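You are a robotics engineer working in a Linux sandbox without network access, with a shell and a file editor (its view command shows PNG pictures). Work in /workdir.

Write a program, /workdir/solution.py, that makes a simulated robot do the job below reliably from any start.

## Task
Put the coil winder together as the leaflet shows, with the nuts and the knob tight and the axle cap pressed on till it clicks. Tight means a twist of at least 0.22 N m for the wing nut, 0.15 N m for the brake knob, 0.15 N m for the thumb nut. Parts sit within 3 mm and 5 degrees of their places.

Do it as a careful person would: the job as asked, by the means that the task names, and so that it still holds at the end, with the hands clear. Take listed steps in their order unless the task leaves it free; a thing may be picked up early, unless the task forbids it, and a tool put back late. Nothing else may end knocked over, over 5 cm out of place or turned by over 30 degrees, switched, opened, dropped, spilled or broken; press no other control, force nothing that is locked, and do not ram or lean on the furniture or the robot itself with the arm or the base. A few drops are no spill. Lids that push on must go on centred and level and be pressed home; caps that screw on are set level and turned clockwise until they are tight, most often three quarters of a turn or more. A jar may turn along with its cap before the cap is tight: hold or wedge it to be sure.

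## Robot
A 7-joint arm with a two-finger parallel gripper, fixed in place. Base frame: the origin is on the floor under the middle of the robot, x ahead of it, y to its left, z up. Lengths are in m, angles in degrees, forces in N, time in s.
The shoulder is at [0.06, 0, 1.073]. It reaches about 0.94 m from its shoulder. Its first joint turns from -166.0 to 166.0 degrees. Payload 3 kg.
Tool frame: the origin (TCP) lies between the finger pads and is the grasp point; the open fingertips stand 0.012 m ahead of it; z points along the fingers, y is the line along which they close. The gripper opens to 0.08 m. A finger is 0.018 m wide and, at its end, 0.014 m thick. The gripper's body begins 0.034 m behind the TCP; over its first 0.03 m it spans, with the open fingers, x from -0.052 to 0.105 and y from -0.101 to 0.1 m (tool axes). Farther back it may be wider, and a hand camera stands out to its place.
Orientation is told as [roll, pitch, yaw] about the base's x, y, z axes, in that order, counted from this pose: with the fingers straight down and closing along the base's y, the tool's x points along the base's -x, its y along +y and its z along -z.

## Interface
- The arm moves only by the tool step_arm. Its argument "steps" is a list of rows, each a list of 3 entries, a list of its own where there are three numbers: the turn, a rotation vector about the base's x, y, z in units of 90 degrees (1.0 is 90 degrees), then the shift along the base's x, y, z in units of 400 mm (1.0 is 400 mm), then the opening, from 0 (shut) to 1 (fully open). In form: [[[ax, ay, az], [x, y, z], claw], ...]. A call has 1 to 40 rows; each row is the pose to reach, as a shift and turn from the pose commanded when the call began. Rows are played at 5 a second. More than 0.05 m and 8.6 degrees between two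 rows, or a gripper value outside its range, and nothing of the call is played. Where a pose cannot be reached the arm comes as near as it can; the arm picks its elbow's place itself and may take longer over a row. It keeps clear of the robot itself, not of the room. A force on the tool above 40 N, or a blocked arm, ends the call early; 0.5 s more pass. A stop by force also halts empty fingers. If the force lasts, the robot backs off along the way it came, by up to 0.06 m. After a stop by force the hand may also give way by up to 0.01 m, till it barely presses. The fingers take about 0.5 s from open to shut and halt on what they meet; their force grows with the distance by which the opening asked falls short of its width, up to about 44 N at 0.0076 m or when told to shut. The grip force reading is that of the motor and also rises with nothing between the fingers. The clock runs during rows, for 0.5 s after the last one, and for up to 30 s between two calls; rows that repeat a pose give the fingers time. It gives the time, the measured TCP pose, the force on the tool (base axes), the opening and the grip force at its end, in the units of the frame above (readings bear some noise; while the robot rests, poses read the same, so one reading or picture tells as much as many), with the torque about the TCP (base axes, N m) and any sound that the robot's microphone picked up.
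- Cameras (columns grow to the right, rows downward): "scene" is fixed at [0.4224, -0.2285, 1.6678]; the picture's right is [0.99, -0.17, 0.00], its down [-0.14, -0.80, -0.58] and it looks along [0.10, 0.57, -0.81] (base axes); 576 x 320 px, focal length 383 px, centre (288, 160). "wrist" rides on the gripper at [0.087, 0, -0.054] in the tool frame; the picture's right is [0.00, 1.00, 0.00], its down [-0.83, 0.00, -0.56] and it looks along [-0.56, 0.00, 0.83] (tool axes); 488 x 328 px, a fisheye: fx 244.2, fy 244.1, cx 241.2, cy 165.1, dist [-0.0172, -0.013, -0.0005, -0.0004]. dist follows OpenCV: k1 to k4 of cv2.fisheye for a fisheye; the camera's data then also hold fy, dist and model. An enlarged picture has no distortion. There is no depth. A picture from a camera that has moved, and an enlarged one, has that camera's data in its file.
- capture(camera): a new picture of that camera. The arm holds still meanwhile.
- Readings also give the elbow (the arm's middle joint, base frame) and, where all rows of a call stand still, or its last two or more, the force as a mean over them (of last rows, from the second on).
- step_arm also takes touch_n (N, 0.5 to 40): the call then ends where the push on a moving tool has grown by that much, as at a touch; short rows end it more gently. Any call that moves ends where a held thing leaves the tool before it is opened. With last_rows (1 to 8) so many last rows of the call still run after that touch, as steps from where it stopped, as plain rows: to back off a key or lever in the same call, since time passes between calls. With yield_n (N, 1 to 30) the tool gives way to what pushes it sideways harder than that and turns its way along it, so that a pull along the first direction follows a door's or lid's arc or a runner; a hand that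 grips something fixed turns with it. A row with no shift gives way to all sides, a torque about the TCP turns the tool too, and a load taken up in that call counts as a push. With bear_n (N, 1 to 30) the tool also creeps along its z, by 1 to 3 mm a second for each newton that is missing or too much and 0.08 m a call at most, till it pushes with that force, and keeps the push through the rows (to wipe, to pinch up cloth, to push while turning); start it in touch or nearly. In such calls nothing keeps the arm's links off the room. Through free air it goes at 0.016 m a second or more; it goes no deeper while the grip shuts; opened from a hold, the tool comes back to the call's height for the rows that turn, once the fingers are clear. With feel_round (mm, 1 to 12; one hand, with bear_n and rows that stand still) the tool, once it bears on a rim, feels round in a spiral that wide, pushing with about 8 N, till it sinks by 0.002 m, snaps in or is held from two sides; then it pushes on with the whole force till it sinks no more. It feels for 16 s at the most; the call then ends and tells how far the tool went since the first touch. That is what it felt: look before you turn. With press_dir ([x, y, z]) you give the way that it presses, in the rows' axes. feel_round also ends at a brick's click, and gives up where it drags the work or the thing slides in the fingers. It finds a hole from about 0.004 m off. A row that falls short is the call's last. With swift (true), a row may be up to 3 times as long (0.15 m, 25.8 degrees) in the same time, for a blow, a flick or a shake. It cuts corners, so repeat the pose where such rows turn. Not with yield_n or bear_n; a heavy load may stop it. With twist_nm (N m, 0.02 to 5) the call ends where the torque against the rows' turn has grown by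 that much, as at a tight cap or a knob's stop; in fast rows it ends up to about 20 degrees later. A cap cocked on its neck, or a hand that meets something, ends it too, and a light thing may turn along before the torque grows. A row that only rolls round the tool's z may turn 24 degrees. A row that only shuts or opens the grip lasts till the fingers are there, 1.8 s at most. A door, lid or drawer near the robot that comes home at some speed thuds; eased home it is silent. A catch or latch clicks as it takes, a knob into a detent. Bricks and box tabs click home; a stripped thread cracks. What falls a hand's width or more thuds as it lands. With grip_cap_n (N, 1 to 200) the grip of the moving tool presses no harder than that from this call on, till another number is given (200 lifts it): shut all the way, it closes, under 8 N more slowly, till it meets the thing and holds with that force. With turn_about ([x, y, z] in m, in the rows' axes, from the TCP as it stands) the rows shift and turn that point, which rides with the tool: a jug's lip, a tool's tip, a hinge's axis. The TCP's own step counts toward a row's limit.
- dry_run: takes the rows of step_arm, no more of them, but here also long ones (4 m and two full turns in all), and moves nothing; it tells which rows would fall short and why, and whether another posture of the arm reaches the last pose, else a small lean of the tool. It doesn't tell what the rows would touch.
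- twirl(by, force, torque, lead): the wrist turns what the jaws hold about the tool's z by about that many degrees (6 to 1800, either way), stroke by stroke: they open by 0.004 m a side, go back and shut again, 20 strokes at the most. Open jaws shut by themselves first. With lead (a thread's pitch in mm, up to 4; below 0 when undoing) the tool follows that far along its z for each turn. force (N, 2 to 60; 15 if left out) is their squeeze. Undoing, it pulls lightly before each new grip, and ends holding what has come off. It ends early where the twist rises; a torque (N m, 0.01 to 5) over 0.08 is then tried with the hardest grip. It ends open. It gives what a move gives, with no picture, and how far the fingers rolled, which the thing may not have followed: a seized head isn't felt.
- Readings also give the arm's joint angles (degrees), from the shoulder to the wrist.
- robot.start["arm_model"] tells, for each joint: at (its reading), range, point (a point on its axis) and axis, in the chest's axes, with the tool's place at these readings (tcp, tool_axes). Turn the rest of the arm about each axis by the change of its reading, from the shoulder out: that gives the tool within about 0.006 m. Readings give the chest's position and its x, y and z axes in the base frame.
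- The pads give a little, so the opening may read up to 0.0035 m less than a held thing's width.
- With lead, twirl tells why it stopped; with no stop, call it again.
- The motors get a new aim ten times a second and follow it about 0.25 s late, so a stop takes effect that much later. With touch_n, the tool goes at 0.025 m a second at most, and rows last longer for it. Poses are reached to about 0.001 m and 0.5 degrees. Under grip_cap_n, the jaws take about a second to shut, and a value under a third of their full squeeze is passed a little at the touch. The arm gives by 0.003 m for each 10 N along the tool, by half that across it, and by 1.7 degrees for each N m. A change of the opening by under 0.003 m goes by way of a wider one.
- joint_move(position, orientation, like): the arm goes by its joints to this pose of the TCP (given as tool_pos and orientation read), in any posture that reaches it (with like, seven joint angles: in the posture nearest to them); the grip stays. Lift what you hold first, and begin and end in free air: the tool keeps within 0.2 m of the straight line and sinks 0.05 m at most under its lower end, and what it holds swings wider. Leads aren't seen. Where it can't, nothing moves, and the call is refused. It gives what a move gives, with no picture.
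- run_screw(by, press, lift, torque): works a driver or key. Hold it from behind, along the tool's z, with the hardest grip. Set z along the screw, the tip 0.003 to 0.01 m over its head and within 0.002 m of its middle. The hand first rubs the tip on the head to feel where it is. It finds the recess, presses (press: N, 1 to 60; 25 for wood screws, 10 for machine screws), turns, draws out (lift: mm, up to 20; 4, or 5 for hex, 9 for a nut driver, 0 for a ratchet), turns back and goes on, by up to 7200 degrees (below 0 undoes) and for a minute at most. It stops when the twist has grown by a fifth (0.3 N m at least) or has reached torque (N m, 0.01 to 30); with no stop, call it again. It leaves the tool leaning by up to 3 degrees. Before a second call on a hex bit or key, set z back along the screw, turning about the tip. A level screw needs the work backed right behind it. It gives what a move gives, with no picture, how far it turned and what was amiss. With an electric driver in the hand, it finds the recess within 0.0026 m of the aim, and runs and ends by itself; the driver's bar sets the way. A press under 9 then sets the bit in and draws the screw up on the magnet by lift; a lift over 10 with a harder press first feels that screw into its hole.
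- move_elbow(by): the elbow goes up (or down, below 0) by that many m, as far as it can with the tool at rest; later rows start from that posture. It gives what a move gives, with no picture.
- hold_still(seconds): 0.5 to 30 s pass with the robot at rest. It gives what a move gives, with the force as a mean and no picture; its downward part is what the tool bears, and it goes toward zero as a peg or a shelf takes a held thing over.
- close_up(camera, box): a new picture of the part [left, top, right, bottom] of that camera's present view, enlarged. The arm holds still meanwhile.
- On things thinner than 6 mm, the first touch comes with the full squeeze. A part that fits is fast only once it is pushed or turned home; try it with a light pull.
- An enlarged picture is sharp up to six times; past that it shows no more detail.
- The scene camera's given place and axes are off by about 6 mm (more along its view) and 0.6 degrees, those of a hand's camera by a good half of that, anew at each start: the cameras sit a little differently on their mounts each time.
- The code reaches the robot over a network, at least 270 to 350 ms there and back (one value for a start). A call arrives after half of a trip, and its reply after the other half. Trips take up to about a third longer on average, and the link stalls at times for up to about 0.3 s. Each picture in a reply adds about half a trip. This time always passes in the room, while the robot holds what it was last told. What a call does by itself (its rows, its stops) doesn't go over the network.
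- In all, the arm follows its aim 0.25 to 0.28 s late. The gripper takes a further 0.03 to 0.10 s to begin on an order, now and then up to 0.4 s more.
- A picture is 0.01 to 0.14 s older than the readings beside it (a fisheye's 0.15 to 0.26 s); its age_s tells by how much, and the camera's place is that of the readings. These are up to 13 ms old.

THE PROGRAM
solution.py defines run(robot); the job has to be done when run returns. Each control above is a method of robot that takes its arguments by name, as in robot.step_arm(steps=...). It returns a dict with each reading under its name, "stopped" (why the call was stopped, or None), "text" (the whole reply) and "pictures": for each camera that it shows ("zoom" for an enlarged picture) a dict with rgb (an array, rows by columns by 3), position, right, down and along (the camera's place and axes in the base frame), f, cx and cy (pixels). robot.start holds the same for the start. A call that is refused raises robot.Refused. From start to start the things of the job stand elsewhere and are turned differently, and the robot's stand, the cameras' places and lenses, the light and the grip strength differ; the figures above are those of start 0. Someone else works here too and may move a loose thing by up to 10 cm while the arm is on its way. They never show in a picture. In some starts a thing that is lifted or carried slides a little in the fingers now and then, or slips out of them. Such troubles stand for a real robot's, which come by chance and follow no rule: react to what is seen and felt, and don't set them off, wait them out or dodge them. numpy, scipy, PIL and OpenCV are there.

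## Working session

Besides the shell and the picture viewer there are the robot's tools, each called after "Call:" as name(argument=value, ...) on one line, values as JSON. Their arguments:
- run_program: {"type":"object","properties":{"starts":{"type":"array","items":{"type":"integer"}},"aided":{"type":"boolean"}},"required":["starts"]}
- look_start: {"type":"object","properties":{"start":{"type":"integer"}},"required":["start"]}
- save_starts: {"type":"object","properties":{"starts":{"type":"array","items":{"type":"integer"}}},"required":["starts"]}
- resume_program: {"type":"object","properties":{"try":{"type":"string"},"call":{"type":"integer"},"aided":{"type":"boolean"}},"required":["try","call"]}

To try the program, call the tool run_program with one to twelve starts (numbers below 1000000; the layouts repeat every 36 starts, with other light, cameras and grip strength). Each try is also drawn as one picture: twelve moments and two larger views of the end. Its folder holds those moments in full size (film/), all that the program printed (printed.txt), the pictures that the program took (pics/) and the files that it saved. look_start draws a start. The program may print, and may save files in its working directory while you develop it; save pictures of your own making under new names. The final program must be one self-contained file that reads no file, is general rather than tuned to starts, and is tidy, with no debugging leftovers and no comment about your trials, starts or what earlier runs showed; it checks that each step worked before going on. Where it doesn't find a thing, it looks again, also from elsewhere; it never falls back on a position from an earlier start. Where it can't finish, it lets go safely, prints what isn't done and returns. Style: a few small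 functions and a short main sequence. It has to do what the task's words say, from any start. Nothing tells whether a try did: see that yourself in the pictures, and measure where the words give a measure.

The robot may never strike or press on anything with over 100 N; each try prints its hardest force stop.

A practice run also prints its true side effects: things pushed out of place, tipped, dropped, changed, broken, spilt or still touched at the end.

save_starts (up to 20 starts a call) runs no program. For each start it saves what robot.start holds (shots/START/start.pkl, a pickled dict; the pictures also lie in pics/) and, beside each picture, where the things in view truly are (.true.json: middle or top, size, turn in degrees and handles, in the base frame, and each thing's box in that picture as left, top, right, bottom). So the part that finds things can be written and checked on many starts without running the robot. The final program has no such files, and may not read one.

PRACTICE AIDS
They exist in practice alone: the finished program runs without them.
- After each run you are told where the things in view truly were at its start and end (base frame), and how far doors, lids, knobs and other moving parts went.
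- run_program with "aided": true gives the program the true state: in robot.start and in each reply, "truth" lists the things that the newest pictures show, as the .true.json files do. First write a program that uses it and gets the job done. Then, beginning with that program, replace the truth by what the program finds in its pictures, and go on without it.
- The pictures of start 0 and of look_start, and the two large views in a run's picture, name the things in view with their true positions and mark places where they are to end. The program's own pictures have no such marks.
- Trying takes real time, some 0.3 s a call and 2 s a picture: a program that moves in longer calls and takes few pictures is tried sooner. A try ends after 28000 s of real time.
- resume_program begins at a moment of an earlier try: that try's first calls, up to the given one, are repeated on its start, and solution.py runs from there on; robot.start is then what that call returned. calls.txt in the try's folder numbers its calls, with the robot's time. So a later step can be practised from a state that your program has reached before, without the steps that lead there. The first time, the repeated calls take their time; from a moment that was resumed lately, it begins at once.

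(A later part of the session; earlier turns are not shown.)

```bash
cd /workdir; cat src/d.py | head -420
```

```text
@dataclass(frozen=True)
class Hold:
    """A way to grip a part: the fingertips stand at height over its foot and x off its axis.

    The fingers close along the part's axis of the given number, or else along any diameter.
    """
    width: float
    height: float
    force: float = 20
    along: int = None
    x: float = 0.0

    def suits(self, line):
        return abs(line[2]) < 0.12 if self.along is None else abs(line[self.along]) > 0.992


HOLDS = {
    ROLLER: [Hold(22, 5), Hold(12, 3, along=2)],
    COVER: [Hold(59, 1.5, 30, along=0)],
    THUMB_NUT: [Hold(22, 2.5), Hold(9, 1.5, along=2)],
    FELT: [Hold(28, 1.5), Hold(8, 1, along=2)],
    SPRING: [Hold(12, 6), Hold(20, 7, along=2)],
    KNOB: [Hold(28, 2.5), Hold(12, 3, along=2)],
    CORK: [Hold(48, 1.5), Hold(8, 1, along=2)],
    SPOOL: [Hold(58, 34, 30), Hold(50, 22, 30, along=2)],
    WING_NUT: [Hold(18, 4, along=1), Hold(42, 6)],
    WHEEL: [Hold(58, 2.5, 30, along=1), Hold(58, 2, 30), Hold(10, 24, 30, x=20)],
    CAP: [Hold(18, 4, 30), Hold(13, 3, along=2)],
    MANDREL: [Hold(7, 72, 40), Hold(7, 56, 40), Hold(7, 100, 30)],
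}
TILTS = ((0,), (-8, 8), (-15, 15), (22,), (30,), (-22,), (38,), (-28,), (46,), (52,))


@dataclass
class Grasp:
    part: Part
    hold: Hold
    pose: Pose
    opening: float

    @property
    def square(self):
        """Whether the part can be fitted as it is held this way."""
        kind = self.part.kind
        if kind is MANDREL:
            return landing(kind, self.part.axes[:, 2] @ self.pose.axes)[1] == 0
        return self.part.upright and self.hold is HOLDS[kind][0] and self.pose.tilt == 0


class Held(Part):
    """A part in the fingers, with its place and axes in the tool's frame."""

    def balls(self):
        rim = [centre + self.axes @ (share * self.kind.extent * toward(turn))
               for turn in np.arange(0.0, 360, 30) for centre, share in ((self.at, 0.4), (self.at, 1), (self.face, 1))]
        return np.c_[rim, np.full(len(rim), 2.0)]

    def placed(self, pose):
        return Part(self.kind, pose.at + pose.axes @ self.at, pose.axes @ self.axes)

    def pose(self, spot, heading):
        """The pose of the tool that sets the part down on the spot."""
        pose = Pose(np.zeros(3), heading, landing(self.kind, self.axes[:, 2])[0])
        part = self.placed(pose)
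        return replace(pose, at=spot - at_height(part.middle, part.floor))


def landing(kind, axis):
    """How to set down a held part, whose axis is given in the tool's frame, as nearly upright as can be.

    Gives the tilt of the hand, and the lean at which the part will come to rest.
    """
    needed, tipping = direction([-axis[2], axis[0]]), direction([kind.middle[2], kind.body.radius])
    if abs(axis[1]) > 0.7:
        return 0, 90
    if kind is MANDREL and abs(needed) < 58:
        return needed, 0
    for lean, margin in ((0, tipping * (kind is not MANDREL)), (90, 90 - tipping), (180, 360)):
        exact = needed - lean * np.sign(needed)
        tilt = np.clip(exact, -28, 54)
        if abs(exact - tilt) < 0.55 * margin:
            return tilt, lean


def fingertips_at(point, *angles):
    """The pose in which the shut fingers' lowest edge is level with the point."""
    pose = Pose(point, *angles)
    return pose.raised(np.abs(pose.axes[2]) @ [9, 14, FINGERTIP])


def good_poses(bench, poses, opening, least):
    """The reachable poses with at least that much room; roomy ones that take little turning come first."""
    arm, hand, wide = bench.arm, hand_balls(opening), hand_balls(opening + 24)
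    poses = [pose for pose in poses if arm.reaches(pose) and arm.reaches(pose.raised(120))]
    gaps = zip(poses, *(bench.clearance(poses, balls) for balls in (hand, wide[wide[:, 2] > 5], hand[hand[:, 2] < -30])))
    merits = {pose: min(gap, 6) + 0.2 * min(beside, 6) + 0.15 * min(behind, 25) - 0.005 * abs(arm.roll(pose) - arm.roll(arm.aim))
              for pose, gap, beside, behind in gaps if gap > least}
    for pose in sorted(merits, key=merits.get, reverse=True):
        if any(arm.can_follow(stops[1:] + [pose]) for stops in arm.routes(pose, pose.at[2] + 70)):
            yield pose
        else: note("DRY no", pose.at, pose.heading, pose.tilt, arm.roll(pose))  #DEV


def plan_grasp(bench, part, leans=(0, 90, 180)):
    """The grasp with the least tilt that lets the part be set down with the first lean that can be had; or None."""
    kind, axis = part.kind, part.axes[:, 2]
    lowest = part.floor + 3.2 if part.floor > 3 else 1.5
    for lean, tilts, hold, slack in product(leans, TILTS, HOLDS[kind], (14, 8)):
        tip = part.at + part.axes @ [hold.x, 0, hold.height + 3] - 3 * UP
        first = direction(axis if hold.along is None else part.axes[:, hold.along])
        headings = [heading for heading in first + np.arange(0, 360, 10) if hold.suits(toward(heading + 90) @ part.axes)]
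        poses = [fingertips_at(at_height(tip, max(tip[2], lowest)), heading, tilt) for tilt in tilts for heading in headings]
        poses = [pose for pose in poses if landing(kind, axis @ pose.axes)[1] == lean]
        for pose in good_poses(bench, poses, hold.width + slack, 2.5):
            return Grasp(part, hold, pose, hold.width + slack)
    return None


def approach(bench, part, pose):
    """Hovers over the pose and takes a close look at the part; gives the pose set right by it."""
    arm, kind = bench.arm, part.kind
    bench.travel(pose.level(max(105, pose.at[2] + 70)))
    if not part.upright:
        note("hover fallen", kind.name, pose.heading % 360, pose.tilt)  #DEV
        return pose
    view = arm.look(part.face + 30 * UP * (kind is MANDREL), 2 * kind.extent + 60)
    seen = fit_part(view, kind, part.at, 6, part.axes)
    note("hover", kind.name, seen.score, seen.at - part.at, pose.heading % 360, pose.tilt, at=seen.at, axes=seen.axes, kind=kind)  #DEV
    if seen.score < (0.25 if view.sample(colours(view)[kind.colour], seen.rim()[None]).mean() > 0.4 else 0.5):
        raise Trouble("it is not where it was seen")
    turn, hole_up = seen.axes @ part.axes.T, kind is CAP and locate(view, [ring(5.2, 12.5)], seen.at, 1.5)[0] > 0.4
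    if hole_up or abs(direction(turn[:, 0])) > 8:
        bench.loose.insert(0, seen.overturned() if hole_up else seen)
        raise Trouble("it does not lie as it seemed to")
    pose = replace(pose, at=seen.at + turn @ (pose.at - part.at), heading=pose.heading + direction(turn[:, 0]))
    part.at, part.axes = seen.at, seen.axes
    arm.move(pose.level(arm.aim_at[2]))
    return pose


def sight_held(arm):
    """Corrects where the part sits in the fingers from a picture; gives the size of the correction."""
    held = arm.held
    view = arm.look(arm.at + arm.axes @ (held.at + held.axes @ held.kind.body.tip), 2 * held.kind.body.radius + 34)
    expected, axes = arm.at + arm.axes @ held.at, arm.axes @ held.axes
    shapes = (held.kind.body, Drum(4, 6, 0.5)) if held.kind is MANDREL else held.kind.shapes
    near, far = (locate(view, shapes, expected, span, [axes]) for span in (1.2, 12))
    score, at, _ = far if far[0] > near[0] + 0.05 else near
    held.at = (at - arm.at) @ arm.axes
    note("held", held.kind.name, score, (at - expected) @ arm.axes, arm.opening, at=at, axes=axes, kind=held.kind)  #DEV
    return np.linalg.norm(at - expected)


def grip(bench, grasp):
    """Goes down around the part and shuts the fingers on it."""
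    arm, part, hold = bench.arm, grasp.part, grasp.hold
    arm.aim_opening = grasp.opening
    if arm.feel(approach(bench, part, grasp.pose), 5) > 2:
        raise Trouble("the fingers met something on the way down")
    arm.fingers(0, hold.force)
    if not 0.75 * min(hold.width, 2 * part.kind.body.radius) - 1 < arm.opening < hold.width + 3:
        raise Trouble("the fingers did not get hold of it")
    bench.forget(part)
    arm.held = Held(part.kind, (part.at - arm.at) @ arm.axes, arm.axes.T @ part.axes)
    arm.held.at[1] = -arm.held.axes[1] @ [hold.x, 0, hold.height + 3]
    if part.kind is MANDREL and part.upright and part.at[2] < PLATE_TOP:
        bench.mandrel_stands = [part.at]


def let_go(arm, rise):
    arm.held = None
    arm.fingers(arm.opening + 8)
    arm.play(arm.path(arm.aim, arm.aim.raised(rise), 12))


def resting_poses(bench, spots):
    """Poses that set the held part down on one of the spots."""
    arm = bench.arm
    for spot in spots:
        poses = [arm.held.pose(spot, heading) for heading in range(0, 360, 15)]
        lowest = max(poses[0].at[2], fingertips_at(1.5 * UP, 0, poses[0].tilt).at[2])
        yield from good_poses(bench, [pose.level(lowest) for pose in poses], arm.opening + 8, 1.5)


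def gains(bench, part, lean):
    """Tells whether a part that is set down like this could then be taken with a better grip."""
    grasp = plan_grasp(bench, part, [max(lean - 90, 0)])
    return grasp and (grasp.square or not part.upright)


def put_down(bench):
    """Sets the held part on a free place of the table, or the mandrel back in its stand, and notes how it lies."""
    arm, held = bench.arm, bench.arm.held
    lean = landing(held.kind, held.axes[:, 2])[1]
    stands = resting_poses(bench, bench.mandrel_stands * (held.kind is MANDREL and not lean))
    useful = (pose for pose in resting_poses(bench, bench.free_spots()) if gains(bench, held.placed(pose), lean))
    for pose in islice(chain(stands, useful, resting_poses(bench, bench.free_spots())), 4):
        bench.travel(pose.raised(30))
        if arm.feel(pose.raised(10), 4) < 2:
            break
    else:
        raise Trouble("there is no room to put it down")
    arm.feel(pose.raised(-4), 1, 3)
    part = held.placed(pose)
    spot = at_height(part.middle, 0)
    note("down", held.kind.name, spot, pose.tilt, lean, arm.at - pose.at)  #DEV
    let_go(arm, 45)
    if part.upright:
        bench.loose.insert(0, Part(part.kind, spot + part.kind.stands_at * UP, spin("z", direction(part.axes[:, 0]))))
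    elif (seen := examine(bench, spot)).score > SURE:
        mistaken = not seen.kind.period and seen.axes[:, 2] @ part.axes[:, 2] < -0.1
        bench.loose.insert(0, seen.overturned() if mistaken else seen)


def drag(bench, part):
    """Draws a part that cannot be gripped toward an easier place, with the shut fingertips on top of it."""
    arm = bench.arm
    options = ([fingertips_at(summit(part) + 4 * UP, heading, *(lean * toward(way)[:2]))
                for heading, way in product(range(0, 360, 10), range(0, 360, 30))] for lean in range(0, 50, 7))
    pose = next((pose for poses in options for pose in good_poses(bench, poses, 0, 0.5)), None)
    if not pose:
        raise Trouble("the fingers cannot get at it")
    arm.aim_opening = 0
    pose = approach(bench, part, pose)
    bench.forget(part)
    carried = Held(part.kind, (part.at + 4 * UP - pose.at) @ pose.axes, pose.axes.T @ part.axes).balls()

    def merit(shift):
        poses = arm.path(pose, replace(pose, at=pose.at + shift), 8)
        gaps = [bench.clearance([pose, *poses], balls) for balls in (hand_balls(0), carried)]
        jam = sum(min(gap.min() - min(gap[0], 2), 0) for gap in gaps) - 100 * (not arm.reaches(poses[-1]))
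        return bench.ease(at_height(part.at + shift, 0)) + 20 * jam - 0.1 * spread(shift)

    lengths = (30, 55, 80) if part.upright else (30, 55, 80, 140, 220)
    shift = max((length * toward(way) for length in lengths for way in range(0, 360, 15)), key=merit)
    note("drag", part.kind.name, part.at, shift)  #DEV
    arm.feel(pose.raised(2), 5)
    arm.feel(pose.raised(-10), 0.7, 2)
    arm.play(arm.path(arm.aim, replace(arm.aim, at=arm.aim_at + shift), 5), bear_n=6, press_dir=[0, 0, -1])
    arm.move(arm.aim.raised(30), 10)


def on_post(part, step):
    return part.upright and spread(part.at - step.post.tip) < 3 and part.at[2] < step.post.top - 1.5


def fetch(bench, step):
    """Takes the step's part; one that is awkward to grip is first brought to a better place.

    Tells whether it has lifted the part, and not just gripped it where it already is on its post.
    """
    arm = bench.arm
    for _ in range(6):
        part = find(bench, step.kind)
        try:
            grasp = plan_grasp(bench, part)
            if not grasp:
                drag(bench, part)
                continue
            grip(bench, grasp)
        finally:
            bench.forget(part)
        if grasp.square and on_post(part, step):
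            return False
        square = grasp.square and (part.lean < 1 or step.kind is MANDREL)
        if square:
            sight_held(arm)
        arm.move(arm.aim.raised(25), 8)
        if square:
            return True
        put_down(bench)
    raise Trouble("it cannot be gripped squarely")


def foot_height(arm):
    return (arm.at + arm.axes @ arm.held.at)[2]


def free_arc(bench, step):
    """The longest run of headings through which the hand can turn a nut, lowest first."""
    at = at_height(step.post.tip, step.seat + HOLDS[step.kind][0].height + FINGERTIP)
    headings, hand = bench.arm.bearing(at) + 225 + np.arange(-140, 141, 5), hand_balls(0)
    free = bench.clearance([Pose(at, heading) for heading in headings], hand[hand[:, 2] < -30]) > 4
    run = max((run[1:] for run in np.split(np.r_[0, headings], np.flatnonzero(~free) + 1)), key=len)
    if len(run) < 19:
        raise Trouble("there is no room to turn it")
    return run[0], run[-1]


def set_on(bench, step):
    """Carries the held part to its post and lowers it onto the post's tip."""
    arm, held = bench.arm, bench.arm.held
    if step.torque:
        headings = [free_arc(bench, step)[1]]
    elif step.kind.period:
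        headings = np.arange(0, 360, step.kind.period) - direction(Pose(UP, 0).axes @ held.axes[:, 0])
    else:
        headings = range(0, 360, 10)
    poses = [held.pose(at_height(step.post.tip, step.release), heading) for heading in headings]
    pose = next(good_poses(bench, poses, arm.opening + 8, -3), None)
    if not pose:
        raise Trouble("there is no room for the hand at its place")
    bench.travel(held.pose(step.post.tip + 14 * UP, pose.heading))
    if sight_held(arm) > 1 and step.kind is not MANDREL:
        raise Trouble("it has slid in the fingers")
    top = held.pose(step.post.tip, pose.heading)
    arm.feel(top.raised(3), 2)
    miss = at_height(top.at - arm.at, 0)
    if spread(miss) > 0.9:
        top = replace(top, at=top.at + miss)
        arm.move(top.raised(3))
    note("aim", arm.at + arm.axes @ held.at - step.post.tip, pose.heading % 360)  #DEV
    arm.feel(top.raised(-4.5), 1)
    note("depth", step.post.top - foot_height(arm))  #DEV


def find_post(arm, step):
    """Feels for the post with the held part's hole, unless it has gone on already."""
    if foot_height(arm) > step.post.top - 2.5:
        arm.play([arm.aim] * 2, bear_n=8, press_dir=[0, 0, -1], feel_round=4, grip_cap_n=200)
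        note("felt", step.post.top - foot_height(arm), arm.at + arm.axes @ arm.held.at - step.post.tip, (arm.reading["stopped"] or "")[18:50])  #DEV
    if foot_height(arm) > step.post.top - 2.5:
        raise Trouble("it does not go on")


def slide_down(bench, step):
    arm = bench.arm
    find_post(arm, step)
    for short, pace in ((4, 4), (0, 1.5), (0, 1)):
        way = foot_height(arm) - step.release - short
        if way > 1.2:
            arm.feel(arm.aim.raised(-way), pace)
    note("left", foot_height(arm) - step.release)  #DEV


def holds_fast(arm):
    """Tries the held part with a light pull."""
    rest = arm.aim
    arm.play(arm.path(rest, rest.raised(3), 1) + [rest.raised(3)] * 3)
    pull = -arm.reading["contact_force"][2]
    note("pull", pull)  #DEV
    arm.move(rest, 1.5)
    return pull > 2


def press_home(bench, step):
    arm = bench.arm
    arm.fingers(0)
    for force in (12, 18, 26):
        arm.feel(arm.aim.raised(step.seat - 6 - foot_height(arm)), 1, force)
        note("press", force, foot_height(arm), str(arm.reading.get("heard")))  #DEV
        if "snap" in (arm.reading.get("heard") or ""):
            return
    raise Trouble("it does not click on")


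def rolling(start, degrees, pitch=0.0):
    """Poses that roll the hand clockwise, going down with the thread."""
    turns = np.linspace(0, degrees, int(abs(degrees) / 20) + 2)[1:]
    return [Pose(start.at - UP * pitch * turn / 360, start.heading - turn) for turn in turns]


def tighten(arm, step, room):
    """Turns the nut on in small steps with the hardest grip; gives the twist that it has borne."""
    arm.fingers(0)
    twists = [0.0] * 3
    while len(twists) < 3 + min(room, 90) // 3 and min(twists[-2:]) < step.torque + 0.1:
        arm.play(rolling(arm.aim, 3, step.pitch))
        twists.append(arm.reading["ft_torque"][2])
    note("twist", len(twists) - 3, *twists[-3:], np.convolve(twists, np.ones(3) / 3).max())  #DEV
    return np.convolve(twists, np.ones(3) / 3).max()


def screw_down(bench, step):
    """Runs a nut down stroke by stroke and tightens it, with as much twist to spare as the grip allows."""
    arm, hold = bench.arm, HOLDS[step.kind][0]
    low, high = free_arc(bench, step)
    height, turned, spare = step.seat + hold.height + FINGERTIP + 0.7, 0.0, 0.08

    def room():
        return (arm.aim.heading - low + 30) % 360 - 30

    while turned < 3500:
        before = room()
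        free = arm.play(rolling(arm.aim, before, step.pitch), twist_nm=0.12)
        if arm.held and not holds_fast(arm):
            arm.held = arm.held if step.kind is WING_NUT else arm.held.overturned()
            raise Trouble("its thread does not catch this way up")
        arm.held = None
        note("stop", turned + before - room()) if not free else 0  #DEV
        if not free:
            if tighten(arm, step, room()) > step.torque + spare:
                return
            spare *= 0.6
        turned += max(before - room(), 60)
        back = high - low - room()
        if step.kind is WING_NUT:
            back = 180 * ((back + 5) // 180) or 90 * ((back + 5) // 90) * (high - low < 180)
        arm.fingers(2 * step.kind.extent + 10)
        start = Pose(at_height(step.post.tip, arm.aim_at[2] + height - arm.at[2]), arm.aim.heading)
        if not arm.play([start] + rolling(start, -back)):
            raise Trouble("the hand cannot turn back")
        arm.fingers(0, hold.force)
    raise Trouble("it turns without getting tight")


@dataclass(frozen=True)
class Step:
    """A part goes on a post; its foot is let go at the height release and ends at seat."""
    kind: Kind
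    post: Drum
    seat: float
    release: float
    finish: object = slide_down
    torque: float = 0.0
    pitch: float = 1.0
```

```bash
cd /workdir; sed -n 420,520p src/d.py; cat src/rec.py; cat mk.sh xp.py xlib.py notes.py lg.py
```

```text
STEPS = [
    *(Step(ROLLER, pin, 16, 24.5) for pin in ROLLER_PINS),
    Step(COVER, Drum(0, 44), 29, 31),
    *(Step(THUMB_NUT, stud, 37, 37, screw_down, 0.15) for stud in COVER_STUDS),
    Step(FELT, BRAKE_STUD, 16, 19),
    Step(FELT, BRAKE_STUD, 24, 25),
    Step(SPRING, BRAKE_STUD, 32, 33),
    Step(KNOB, BRAKE_STUD, 52, 52, screw_down, 0.15),
    Step(CORK, SPOOL_STUD, 16, 39),
    Step(SPOOL, SPOOL_STUD, 24, 24.5),
    Step(WING_NUT, SPOOL_STUD, 74, 74, screw_down, 0.22, 1.25),
    Step(WHEEL, AXLE, 36, 36.5),
    Step(CAP, AXLE, 52, 52, press_home),
    Step(MANDREL, BUSHING, 18, 18.5),
]


def inspect(bench, step):
    """The part as it is seen in its seat: from close by or, in doubt, from three sides."""
    kind, seat = step.kind, at_height(step.post.tip, step.seat)
    part = fit_part(bench.arm.look(seat + kind.body.tip, 2 * kind.extent + 60), kind, seat, 3)
    note("check", kind.name, part.score, part.at - seat, direction(part.axes[:, 0]), at=part.at, axes=part.axes, kind=kind)  #DEV
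    if part.score < 0.28 or spread(part.at - seat) > 1.3:
        views = [bench.glance(seat, 190, aside) for aside in (0, -150, 150)]
        part = fit_resting(views, kind, np.vstack([np.vstack(grid(seat + z * UP, 3, 3, 3)) for z in range(-9, 40)]))
        note("recheck", kind.name, part.score, part.at - seat, part.axes[:, 2], at=part.at, axes=part.axes, kind=kind)  #DEV
        if part.score < 0.2 or np.linalg.norm(part.at - seat) > 2.8:
            raise Trouble("it does not sit in its place")
    return part


def free_hand(bench):
    """Puts down what the hand still holds, and lifts the hand clear."""
    arm = bench.arm
    if arm.held and arm.opening > 3:
        try:
            return put_down(bench)
        except Trouble as trouble:
            print(f"While putting it down: {trouble}.")
            note("TROUBLE down", str(trouble), arm.at)  #DEV
    let_go(arm, 25)


def carry_out(bench, step):
    bench.used_spots.clear()
    for _ in range(9):
        try:
            if fetch(bench, step):
                set_on(bench, step)
            step.finish(bench, step)
            let_go(bench.arm, 60)
            bench.fitted.append(inspect(bench, step))
            return
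        except (Trouble, bench.arm.robot.Refused) as trouble:
            print(f"The {step.kind.name}: {trouble}.")
            note("TROUBLE", step.kind.name, str(trouble), bench.arm.at)  #DEV
            free_hand(bench)
    raise Trouble(f"the {step.kind.name} could not be fitted")


def explore(arm):
    """Finds the plate, the leaflet and the loose parts."""
    for _ in range(3):
        search_plate(arm)
        if calibrate(arm):
            break
    else:
        raise Missing("the winder's pins cannot be made out")
    arm.move(arm.outlook(np.zeros(3)))
    overview = arm.look()
    arm.wood = overview.wood = table_tone(overview)
    bench = Bench(arm, find_leaflet(overview))
    REC.log[0].update(frame=(arm.origin, arm.frame), mount=(arm.mount_at, arm.mount_axes))  #DEV
    survey(bench)
    note("survey", len(bench.loose), *[f"{p.kind.name}:{p.score:.2f}" for p in bench.loose if p.score < .4])  #DEV
    search(bench, KINDS)
    return bench


def run(robot):
    arm, steps = Arm(robot), list(STEPS)
    try:
        bench = explore(arm)
        while steps:
            snapshot(bench, steps)  #DEV
            carry_out(bench, steps[0])
            steps.pop(0)
        print("The coil winder is put together.")
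    except (Trouble, Missing, robot.Refused) as trouble:
        print(f"Stopped: {trouble}. Not done: {', '.join(dict.fromkeys(step.kind.name for step in steps))}.")
    arm.held, arm.aim_opening = None, min(arm.opening + 10, 80)
    arm.play(arm.path(arm.aim, arm.aim.level(max(240, arm.at[2])), 20))


import pickle as _pk, time as _tm, traceback as _tb, sys as _sys
class Recorder:
    def __init__(s, robot):
        s._r=robot; s.start=robot.start; s.Refused=robot.Refused; s.log=[]; s.tag=None; s.t0=_tm.time(); s._add('start',{},robot.start)
    def _add(s,name,kw,r):
        r=dict(r)
        if r.get('pictures'):
            r['pictures']={k:{**p,'rgb':cv2.imencode('.jpg',p['rgb'][...,::-1],[cv2.IMWRITE_JPEG_QUALITY,95,cv2.IMWRITE_JPEG_SAMPLING_FACTOR,0x111111])[1].tobytes()} for k,p in r['pictures'].items()}
        f=_sys._getframe(2); st=[]
        while f and len(st)<8 and f.f_code.co_name not in('run','_job'): st.append(f.f_code.co_name); f=f.f_back
        s.log.append(dict(name=name,kw=kw,r=r,tag=s.tag,stack=st[::-1]))
    def __getattr__(s,name):
        def call(**kw):
            assert _tm.time()-s.t0<4200,'too long'
            r=getattr(s._r,name)(**kw); s._add(name,kw,r); return r
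        return call
_job=run
def run(robot):
    global REC
    REC=Recorder(robot)
    try: _job(REC)
    except Exception: print(_tb.format_exc())
    finally:
        _pk.dump(REC.log,open('log.pkl','wb'))
        print('## calls',len(REC.log),'sim',max(l['r'].get('time',0) for l in REC.log),'real',round(_tm.time()-REC.t0))
def note(*a,**kw):
    t=' '.join(x if isinstance(x,str) else str(np.round(x,2 if np.ndim(x)==0 else 1)) if x is not None else '-' for x in a)
    t=' '.join(t.split())
    if 'kind' in kw: kw['kind']=kw['kind'].name
    REC.log[-1].setdefault('notes',[]).append((t,kw))
def snapshot(bench,steps):
    a=bench.arm; P=lambda ps:[(p.kind.name,p.at.tolist(),p.axes.tolist(),float(p.score),min(float(p.evidence),1e9)) for p in ps]
    if globals().get('RESUME') and not RESUME.get('used'):
        RESUME['used']=True; del steps[:len(steps)-RESUME['left']]; del steps[RESUME.get('n',99):]
    REC.log[-1]['snap']=dict(left=len(STEPS)-STEPS.index(steps[0]),arm={k:np.array(getattr(a,k)).tolist() for k in 'origin frame mount_at mount_axes aim_at aim_axes aim_opening wood'.split()},
        leaflet=(bench.leaflet.at.tolist(),bench.leaflet.axes.tolist()),loose=P(bench.loose),fitted=P(bench.fitted))
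def resumed(arm):
    K={k.name:k for k in KINDS}; P=lambda ps:[Part(K[n],np.array(a),np.array(x),s,e) for n,a,x,s,e in ps]
    for k,v in RESUME['arm'].items(): setattr(arm,k,np.array(v) if isinstance(v,list) else v)
    b=Bench(arm,Leaflet(*map(np.array,RESUME['leaflet']))); b.loose,b.fitted=P(RESUME['loose']),P(RESUME['fitted'])
    REC.log[0].update(frame=(arm.origin, arm.frame), mount=(arm.mount_at, arm.mount_axes))
    class Blank:
        def sample(s,m,places): return (block_distance(places-20*UP,PLATE_BLOCKS)>12).astype(np.float32)
    b.backdrops=[(t,Blank(),0) for t in TILES]; arm.aim_at,arm.aim_axes,arm.aim_opening=arm.at,arm.axes,max(arm.opening,30)
    return b
cat src/[a-e].py src/rec.py > solution.py; python3 -c "import ast;ast.parse(open('solution.py').read())"; date
# python3 xp.py START:op/KIND,op/KIND,do/7-10 ... : dev solution that upsets parts on purpose at these starts
import sys,os,pickle
os.system('sh mk.sh'); X={}
for a in sys.argv[1:]:
    s,k=a.split(':'); X[tuple(round(float(x),3) for x in pickle.load(open(f'shots/{s}/start.pkl','rb'))['pictures']['scene']['position'])]=(int(s),[x.split('/') for x in k.split(',')])
open('solution.py','a').write(f'\nXP={X!r}\n'+'''
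_full=_job
def _job(robot):
    key=tuple(round(float(x),3) for x in robot.start['pictures']['scene']['position'])
    if key not in XP: return _full(robot)
    seed,ops=XP[key]; rng=np.random.default_rng(seed+len(ops)); arm=Arm(robot); bench=explore(arm)
    def get(step):
        for k in range(4):
            try: return fetch(bench,step)
            except Trouble as t: note('TROUBLE',str(t)); free_hand(bench)
        raise Trouble('not got')
    for op,name in ops:
        if _tm.time()-REC.t0>2700: break
        try:
            if op=='do':
                a,b=map(int,name.split('-'))
                for step in STEPS[a:b+1]: carry_out(bench,step); note('DONE',step.kind.name)
                continue
            bench.used_spots.clear(); kind=globals()[name]; step=[s for s in STEPS if s.kind is kind][0]
            for p in [p for p in bench.fitted if p.kind is kind]: bench.fitted.remove(p); bench.loose.insert(0,p)
            if not get(step): arm.move(arm.aim.raised(70),8)
            if op=='flip':
                arm.held=arm.held.overturned(); put_down(bench); note('TROUBLE made flip',kind.name)
            else:
                h=arm.held; spot=np.array([rng.uniform(-200,200),rng.uniform(-110,50),0])
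                spot[2]=ground(spot+grid(0,50,50,2),bench.blocks())[...,2].max()+kind.extent+rng.uniform(0,25)
                tilt=rng.uniform(5,20) if kind is MANDREL else 0 if op=='level' else rng.uniform(35,55)
                poses=[Pose(spot,a,tilt) for a in rng.uniform(0,360,7)]; poses=[replace(p,at=spot-p.axes@h.at) for p in poses]
                pose=next(good_poses(bench,poses,arm.opening+8,0)); bench.travel(pose.raised(10)); arm.feel(pose,3); let_go(arm,30)
                note('TROUBLE made',kind.name,spot)
            snapshot(bench,[step])
            if kind is MANDREL: carry_out(bench,step); note('DONE',kind.name)
            else:
                lifted=get(step); note('GOT',kind.name); arm.move(arm.aim.raised(0 if lifted else 70),8); put_down(bench)
        except Exception as e:
            note('TROUBLE FAIL',name,_tb.format_exc()[-200:]); free_hand(bench)
''')
import numpy as np, pickle, time, cv2
from scipy.spatial.transform import Rotation as Rot
R0=np.diag([-1.,1.,-1.])
def rotz(d): return Rot.from_euler('z',d,degrees=True).as_matrix()
def ori2R(o): return Rot.from_euler('xyz',o,degrees=True).as_matrix()@R0
def R2ori(R): return Rot.from_matrix(R@R0).as_euler('xyz',degrees=True)
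def toolR(yaw,pitch=0,roll=0): return ori2R([roll,pitch,yaw])
class Arm:
    def __init__(s,robot):
        s.r=robot; s.last=robot.start if 'tool_pos' in robot.start else robot.hold_still(seconds=.5); s.sync(); s.g=min(1,s.last['opening']/0.08); s.log=[]
    def sync(s):
        s.p=np.array(s.last['tool_pos']); s.R=ori2R(s.last['orientation'])
    def rows(s,way,step=0.04,ang=8):
        rows=[];p0,R0_,g0=s.p,s.R,s.g
        for p,R,g in way:
            p=np.array(p,float)
            rv=Rot.from_matrix(R@R0_.T).as_rotvec()
            n=int(max(1,np.ceil(np.linalg.norm(p-p0)/step),np.ceil(np.degrees(np.linalg.norm(rv))/ang)))
            for i in range(1,n+1):
                Ri=Rot.from_rotvec(rv*i/n).as_matrix()@R0_
                rows.append((p0+(p-p0)*i/n,Ri,g))
            p0,R0_=p,R
        return rows
    def play(s,rows,**kw):
        for k in range(0,len(rows),40):
            ch=rows[k:k+40]
            st=[[list(Rot.from_matrix(R@s.R.T).as_rotvec()/(np.pi/2)),list((p-s.p)/0.4),float(g)] for p,R,g in ch]
            t=time.time()
            s.last=s.r.step_arm(steps=st,**kw)
            s.p,s.R,s.g=ch[-1]
            L=s.last
            if kw or L['stopped']: print(' t=%.0f'%L['time'],*kw.items(),'e',np.round((np.array(L['tool_pos'])-s.p)*1000,1),'z',round(L['tool_pos'][2]*1000-740,1),'F',L['contact_force'],'T',L['ft_torque'][2],'op',L['opening'],L['grip_force'],'q7',L['joint angles'][6],(L['stopped'] or '')[:60],[l for l in L['text'].split('\n') if 'sound' in l or 'reach' in l or 'hear' in l or 'click' in l])
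            if L['stopped'] or any('out of reach' in k for k in L):
                s.sync(); break
        return s.last
    def go(s,p=None,R=None,g=None,step=0.04,hold=0,**kw):
        p=s.p if p is None else p; R=s.R if R is None else R; g=s.g if g is None else g
        rows=s.rows([(p,R,g)],step)
        return s.play(rows+[rows[-1]]*hold,**kw)
    def shot(s,tag,box=None,cam='wrist'):
        r=s.r.capture(camera=cam) if box is None else s.r.close_up(camera=cam,box=[int(round(b)) for b in box])
        pic=r['pictures'][cam if box is None else 'zoom']
        s.log.append(dict(tag=tag,cam=cam,box=box,pic=pic,tool_pos=s.last['tool_pos'],orientation=s.last['orientation'],q=s.last['joint angles'],cmd=(s.p,s.R),truth=r.get('truth'),opening=s.last['opening']))
        return pic
    def zoom_at(s,tag,P,k):
        Rt=ori2R(s.last['orientation']); c=np.array(s.last['tool_pos'])+Rt@[0.087,0,-0.054]
        d=np.array([[0,1,0],[-.8258,0,-.564],[-.564,0,.8258]])@Rt.T@(np.array(P)-c)
        th=np.arctan2(np.hypot(d[0],d[1]),d[2]); thd=th*(1-.0172*th**2-.013*th**4)
        u,v=np.array([241.2,165.1])+244.2*thd*d[:2]/max(1e-9,np.hypot(d[0],d[1]))
        w,h=244/k,164/k
        u=np.clip(u,w,488-w);v=np.clip(v,h,328-h)
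        return s.shot(tag,[u-w,v-h,u+w,v+h])
    def save(s,n='log.pkl'): pickle.dump(s.log,open(n,'wb'))
    def view(s,P,yaw,dist,pitch=0,off=0,**kw):
        """camera looks at P from dist; off: degrees under the optical axis towards vertical"""
        R=toolR(yaw,pitch); a=np.radians(34.33-off)
        c=np.array(P)-dist*(R@[-np.sin(a),0,np.cos(a)])
        return s.go(c-R@[0.087,0,-0.054],R,**kw)
import pickle,sys,glob,re
pat=sys.argv[2] if len(sys.argv)>2 else '.'
for f in sorted(glob.glob(f'runs/{sys.argv[1]}/log.pkl')):
    print('==',f.split('/')[1],end=' ')
    for i,l in enumerate(pickle.load(open(f,'rb'))):
        for t,kw in l.get('notes',[]):
            if re.search(pat,t):
                for w in ('grooved ','steel ','brake ',' disc','wire ','hand ','axle ','winding ',' pad'): t=t.replace(w,'')
                print(('\n%d '%i if t.startswith(('hover','TROUBLE')) else '| ')+t,end=' ')
    print()
exec(open('dev.py').read())
f=sys.argv[1]; arm,L=load(f if f.endswith('pkl') else glob.glob(f'runs/*{f}/log.pkl')[0])
for l in L[int(sys.argv[2]):int(sys.argv[3])]:
    r=l['r']; kw={k:v for k,v in l['kw'].items() if k not in('steps','box','position','orientation','like','camera')}
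    s=f"{l['i']} {'>'.join(x for x in l['stack'] if x not in('play','move','call'))[-34:]} {l['name'][:5]} {len(l['kw'].get('steps',[])) or ''} {' '.join(f'{k}={v}' for k,v in kw.items())}"
    if 'tool_pos' in r:
        arm.reading=r; A=arm.axes
        s+=f" t{r['time']:.0f} {arm.at.round(1)} h{(direction(A[:,1])+90)%360:.0f}/{np.degrees(np.arcsin(A[2,0])):.0f} F{(np.array(r['contact_force'])@arm.frame).round().astype(int)} T{r['ft_torque'][2]} o{r['opening']*1000:.1f} q{r['joint angles'][2]:.0f},{r['joint angles'][3]:.0f},{r['joint angles'][6]:.0f} {(r['stopped'] or '')[:70]} {'REACH' if 'out of reach' in r['text'] else ''} {r.get('heard','')}"
    print(' '.join(s.split()))
```

```bash
cd /workdir; cat src/c.py
```

```text
def hand_balls(opening):
    """Rows of x, y, z and radius of balls that fill the hand, in the tool's frame."""
    gap = opening / 2
    fingers = [(x, s * (gap + y), FINGERTIP - 2, 2) for s in (-1, 1) for x in (-7, -2.3, 2.3, 7) for y in (2, 7, 12)]
    fingers += [(x, s * (gap + r), z, r) for s in (-1, 1) for x, z, r in ((-2, 2, 8), (2, 2, 8), (0, -8, 11), (0, -24, 14))]
    body = [(x, y, -44, 10) for x in (-11, 11) for y in np.linspace(-93, 93, 17)] + [(0, 0, -44, 10)]
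    body += [(0, y, -76, 30) for y in np.linspace(-78, 78, 7)]
    body += [(x, y, z, 9) for x in (-32, -45) for y in (-12, 0, 12) for z in (-53, -75)]
    camera = [(94, 0, -68, 23), (100, -9, -53, 8), (100, 9, -53, 8), (108, 0, -85, 18), (55, 0, -88, 13)]
    wrist = [(0, 0, -140, 55), (0, 0, -190, 60), (0, 0, -250, 60)]
    return np.array(fingers + body + camera + wrist)


def summit(part):
    """The highest point of the part's body, or the middle of its top."""
    part = part.overturned() if part.lean > 90 else part
    uphill = UP - part.axes[:, 2] * part.axes[2, 2]
    return part.face + (0 if part.upright else part.kind.body.radius * uphill / np.linalg.norm(uphill))


def blocks_of(part):
    """Rows of x, y, yaw, half length, half width, rounding and top of blocks that enclose the part."""
    yaw = direction(part.axes[:, 0])
    if not part.upright:
        axis, radius = part.axes[:, 2], part.kind.body.radius
        return [(*part.middle[:2], direction(axis), spread(part.face - part.middle) + radius * abs(axis[2]), radius, 0, summit(part)[2])]
    own = {COVER: [(0, 29.5, 43, 0, 8)], WING_NUT: [(0, 0, 0, 9, 11), (0, 19, 0, 2, 20)],
           WHEEL: [(0, 0, 0, 29, 16), (20, 0, 0, 5, 44)], MANDREL: [(0, 0, 0, 28, 33), (0, 0, 0, 3.5, 124)]}
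    return [(*(part.at + x * toward(yaw))[:2], yaw, length, width, rounding, part.at[2] + top) for x, length, width, rounding, top
            in own.get(part.kind, [(0, 0, 0, part.kind.body.radius, part.kind.body.top + 0.5)])]


PLATE_BLOCKS = [(*PLATE_MIDDLE[:2], 0, PLATE_SIZE[0] / 2, PLATE_SIZE[1] / 2, 0, PLATE_TOP), (*PLATE_MIDDLE[:2], 0, 202, 13, 0, 8)]
TILES = [np.array([x, y, 0.0]) for row, y in enumerate((-170, 10, 190)) for x in (-460, -230, 0, 230, 460)[::(-1) ** row]]
SURE = 0.36
TABLE_FRONT = -275
STEEL_POSTS = [*ROLLER_PINS, *COVER_STUDS, *STUD_SHOULDERS, BRAKE_STUD, SPOOL_STUD, AXLE]
POSTS = [*STEEL_POSTS, BUSHING, replace(AXLE, radius=13, top=36)]


def block_distance(points, blocks):
    x, y, yaw, length, width, rounding, top = np.array(blocks, np.float32).T
    flat = (points[..., :1] - x + 1j * (points[..., 1:2] - y)) * np.exp(-1j * np.radians(yaw))
    beyond = np.abs(flat.real) - length, np.abs(flat.imag) - width
    side = np.hypot(*np.maximum(beyond, 0)) + np.minimum(np.maximum(*beyond), 0) - rounding
    return np.maximum(side, points[..., 2:] - top).min(-1)


def ground(places, blocks):
    """The places, each brought to the top of the block that lies under it, or to the table."""
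    tops = [block[6] * (block_distance(places * [1, 1, 0], [block]) < 0) for block in blocks]
    return places * [1, 1, 0] + np.max(tops, 0)[..., None] * UP


class Bench:
    """What is known to stand on the table, and the ways around it."""

    def __init__(self, arm, leaflet):
        self.arm, self.leaflet = arm, leaflet
        self.loose, self.fitted, self.backdrops = [], [], []
        self.mandrel_stands, self.used_spots = [], []

    def solids(self):
        return PLATE_BLOCKS + [block for part in self.loose + self.fitted for block in blocks_of(part)]

    def lacking(self):
        """The kinds of which not all parts are accounted for."""
        return [kind for kind in KINDS if sum(part.kind is kind for part in self.loose + self.fitted) < kind.count]

    def blocks(self, wary=False):
        """With wary, tall loose things count as if they might have been moved."""
        moved = [(*block[:5], block[5] + 100, block[6]) for part in self.loose for block in blocks_of(part) if wary and block[6] > 40]
        posts = [(post.x, post.y, 0, 0, 0, post.radius, post.top) for post in POSTS]
        stands = [(*at[:2], 0, 0, 0, 28, 26) for at in self.mandrel_stands]
        return self.solids() + moved + posts + stands + [(*self.arm.shoulder[:2], 0, 0, 0, 110, 600)]

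    def clearance(self, poses, balls, wary=False):
        """How far the balls stay from everything at each of the poses."""
        blocks, gaps = self.blocks(wary), []
        for pose in poses:
            points = pose.at + balls[:, :3] @ pose.axes.T
            table = np.where(balls[:, 2] < -20, points[:, 2], np.inf)
            gaps.append((np.min([block_distance(points, blocks), self.leaflet.distance(points) - 4, table], 0) - balls[:, 3]).min())
        return np.array(gaps)

    def ways(self, goal, balls):
        """Routes to the goal that take the balls past everything, the lowest first."""
        arm = self.arm
        low, high = sorted((arm.aim_at[2], goal.at[2]))
        for z in [*np.arange(high, 420, 8), *np.arange(low, high, 8)[::-1]]:
            for stops in arm.routes(goal, z):
                poses = [pose for leg in zip(stops, stops[1:]) for pose in arm.path(*leg, pace=12)]
                if all(arm.reaches(pose, leeway=5) for pose in poses):
                    gaps = self.clearance(poses, balls, wary=True)
                    if gaps.min() > np.clip(min(gaps[0], gaps[-1]) - 1, 1 if z >= high else 8, 8):
                        yield stops

    def travel(self, goal):
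        """Goes across to the goal at a height where it passes everything."""
        arm = self.arm
        balls = hand_balls(max(arm.opening, arm.aim_opening))
        if arm.held:
            balls = np.vstack([balls, arm.held.balls()])
        stops = next((stops for stops in islice(self.ways(goal, balls), 12) if arm.can_follow(stops + [goal])), None)
        stops = stops or next(self.ways(goal, balls), None)
        if not stops:
            raise Trouble("there is no free way")
        z = stops[0].at[2]
        if abs(z - arm.aim_at[2]) > 1:
            arm.move(stops[0], 25)
        arm.anchor()
        for stop in stops[1:] + [goal] * bool(z < goal.at[2]):
            arm.move(stop)
        if z > goal.at[2] + 1:
            self.descend(goal, balls)

    def descend(self, goal, balls):
        """Goes down briskly as far as nothing can be in the way, and from there by feel."""
        levels = [goal.level(z) for z in np.arange(goal.at[2], self.arm.aim_at[2], 10)]
        free = [pose for pose, gap in zip(levels, self.clearance(levels, balls, wary=True)) if gap > 5]
        if free:
            self.arm.move(free[0], 30)
        if self.arm.aim_at[2] > goal.at[2] + 1 and self.arm.feel(goal, 5) > 2:
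            raise Trouble("something is in the way")

    def hidden(self, view, point):
        return point[1] < TABLE_FRONT or self.leaflet.hides(view, point) or block_distance(at_height(point, -20), PLATE_BLOCKS) < 3

    def forget(self, part):
        self.loose = [other for other in self.loose if other is not part]

    def glance(self, place, width, aside=0):
        self.travel(self.arm.outlook(at_height(place, 0), aside))
        view = self.arm.look(place, width)
        view.unexplained = self.unexplained(view)
        return view

    def unexplained(self, view):
        """A mask of what is neither table, plate nor a known part."""
        mask = colours(view)["kit"]
        known = [(part.seen_from(view.at), 2) for part in self.loose + self.fitted]
        for points, margin in known + [(post.outline(view.at)[:, :3], 0.7) for post in STEEL_POSTS]:
            pixels = view.project(points[:, None] + margin * toward(np.arange(0.0, 360, 60))).reshape(-1, 2)
            cv2.fillConvexPoly(mask, cv2.convexHull(pixels.clip(-1e4, 1e4).astype(np.int32)), 0)
        return mask

    def ease(self, places):
        """How easily a part can be taken at each of the places on the table; zero at best."""
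        blocks, reach = self.blocks(), spread(places - self.arm.shoulder)
        wants = [block_distance(places - 200 * UP, blocks) - 70, 740 - reach, reach - 380,
                 0.5 * (block_distance(places, [block for block in blocks if block[6] > 100]) - 125),
                 0.5 * (self.leaflet.distance(places + 60 * UP) - 130)]
        return np.minimum(wants, 0).sum(0)

    def free_spots(self):
        """Roomy places on the table by the plate, well within reach; those used before count for less."""
        places = grid(np.array([0.0, -70, 0]), 340, 130, 10).reshape(-1, 3)
        merit = self.ease(places) - 0.02 * spread(places - self.arm.at)
        for _ in range(5):
            self.used_spots.append(places[np.argmax(merit - 12 * sum(spread(places - spot) < 60 for spot in self.used_spots))])
            yield self.used_spots[-1]


def survey(bench):
    """Looks over the table, notes the parts, and keeps what else the pictures show as a backdrop."""
    views = [bench.glance(tile, 310) for tile in TILES]
    parts = [part for tile, view in zip(TILES, views) for part in detect(view, tile, 220, bench.hidden)]
    for part in sorted(parts, key=lambda part: (part.score < SURE, -part.evidence)):
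        if block_distance(at_height(part.at, 0), bench.solids()) > 0.5 * part.kind.body.radius:
            if part.score >= SURE:
                bench.loose.append(part)
            elif part.kind in bench.lacking():
                discover(bench, part.at, 0.6)
    for tile, view in zip(TILES, views):
        bench.backdrops.append((tile, view, cv2.dilate(bench.unexplained(view), None, iterations=3)))


def suspects(bench):
    """Places where a lacking part may lie, each with the score that it takes to believe in it.

    What is new since the survey comes first, then the tops of the fitted parts, then anything unexplained.
    """
    backdrops = sorted(bench.backdrops, key=lambda backdrop: spread(backdrop[0] - bench.arm.at))
    for aside in (0, -150, 150):
        for tile, before, clutter in backdrops:
            view, places = bench.glance(tile, 310, aside), grid(tile, 180, 180, 2)
            wood = colours(view)["wood"]
            bench.loose = [part for part in bench.loose if view.sample(wood, part.rim()[None]).mean() < 0.8 or not part.upright]
            fresh = view.sample(view.unexplained, places) * (1 if aside else before.sample(1 - clutter, places))
            yield from ((place, 0.6 if aside else SURE) for place in blobs(fresh, places)
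                        if place[1] > TABLE_FRONT and not bench.leaflet.hides(view, place))
        yield from ((part.face, 0.42) for part in bench.fitted[::-1])


def propped(bench, part):
    """Tells whether there is anything that could keep the part leaning."""
    floors = ground(part.middle + grid(0, 1, 1, 0.1) * (part.kind.extent + 2), bench.blocks())
    by_itself = part.kind is WING_NUT or part.kind is WHEEL and part.lean > 90
    return by_itself or np.ptp(floors[..., 2]) > 0 or bench.leaflet.distance(part.middle) < part.kind.extent


def examine(bench, place):
    """The lacking part that best matches what is seen around the place from three sides."""
    views = [bench.glance(place, 190, aside) for aside in (0, -150, 150)]
    floor, fits = ground(grid(place, 54, 54, 3), bench.solids()), []
    space = np.vstack([floor + z * UP for z in range(5, 76, 3)])
    posts = [at_height(post.tip, z) for post in POSTS for z in np.arange(ground(post.tip, bench.solids())[2], post.top, 1)]
    for kind in bench.lacking():
        fits.append(fit_resting(views, kind, np.vstack([*floor + kind.stands_at * UP, *posts])))
        if fits[-1].score < 0.8:
            leans = {MANDREL: [94], COVER: []}.get(kind, [90])
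            fits += [fit_resting(views, kind, np.vstack(floor), lean) for lean in leans]
            patches = np.min([patchiness(view, kind, space) for view in views], 0) * (bench.leaflet.distance(space) > 4)
            leaning = fit_leaning(views, kind, np.vstack(space)[np.argsort(-patches, None)[:1000]])
            fits += [replace(part, score=part.score - 0.06) for part in leaning if propped(bench, part)]
    fits = [replace(part, score=0) if min(block_distance(part.middle, bench.solids()), bench.leaflet.distance(part.middle)) < 2 else part
            for part in fits]
    best = max(fits, key=lambda part: part.score)
    note("stray", best.kind.name, best.score, best.at, best.lean, place, *[f"{p.lean:.0f}:{p.score:.2f}" for p in sorted(fits, key=lambda p: -p.score) if abs(p.lean - best.lean) > 10][:2], at=best.at, axes=best.axes, kind=best.kind)  #DEV
    return best


def discover(bench, place, least):
    """Notes the lacking part that lies around the place, if one scores enough; tells whether one did."""
    try:
        part = examine(bench, place)
    except Trouble:
        return False
    if part.score > least:
        bench.loose.insert(0, part)
    return part.score > least


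def search(bench, kinds):
    """Looks till all parts of these kinds are accounted for, or nowhere is left to look."""
    places, tried = suspects(bench), []
    while set(kinds) & set(bench.lacking()) and (suspect := next(places, None)):
        if all(spread(suspect[0] - other) > 25 for other in tried) and not discover(bench, *suspect):
            tried.append(suspect[0])


def find(bench, kind):
    search(bench, [kind])
    for part in bench.loose:
        if part.kind is kind:
            return part
    raise Missing(f"a {kind.name} is nowhere to be seen")
```

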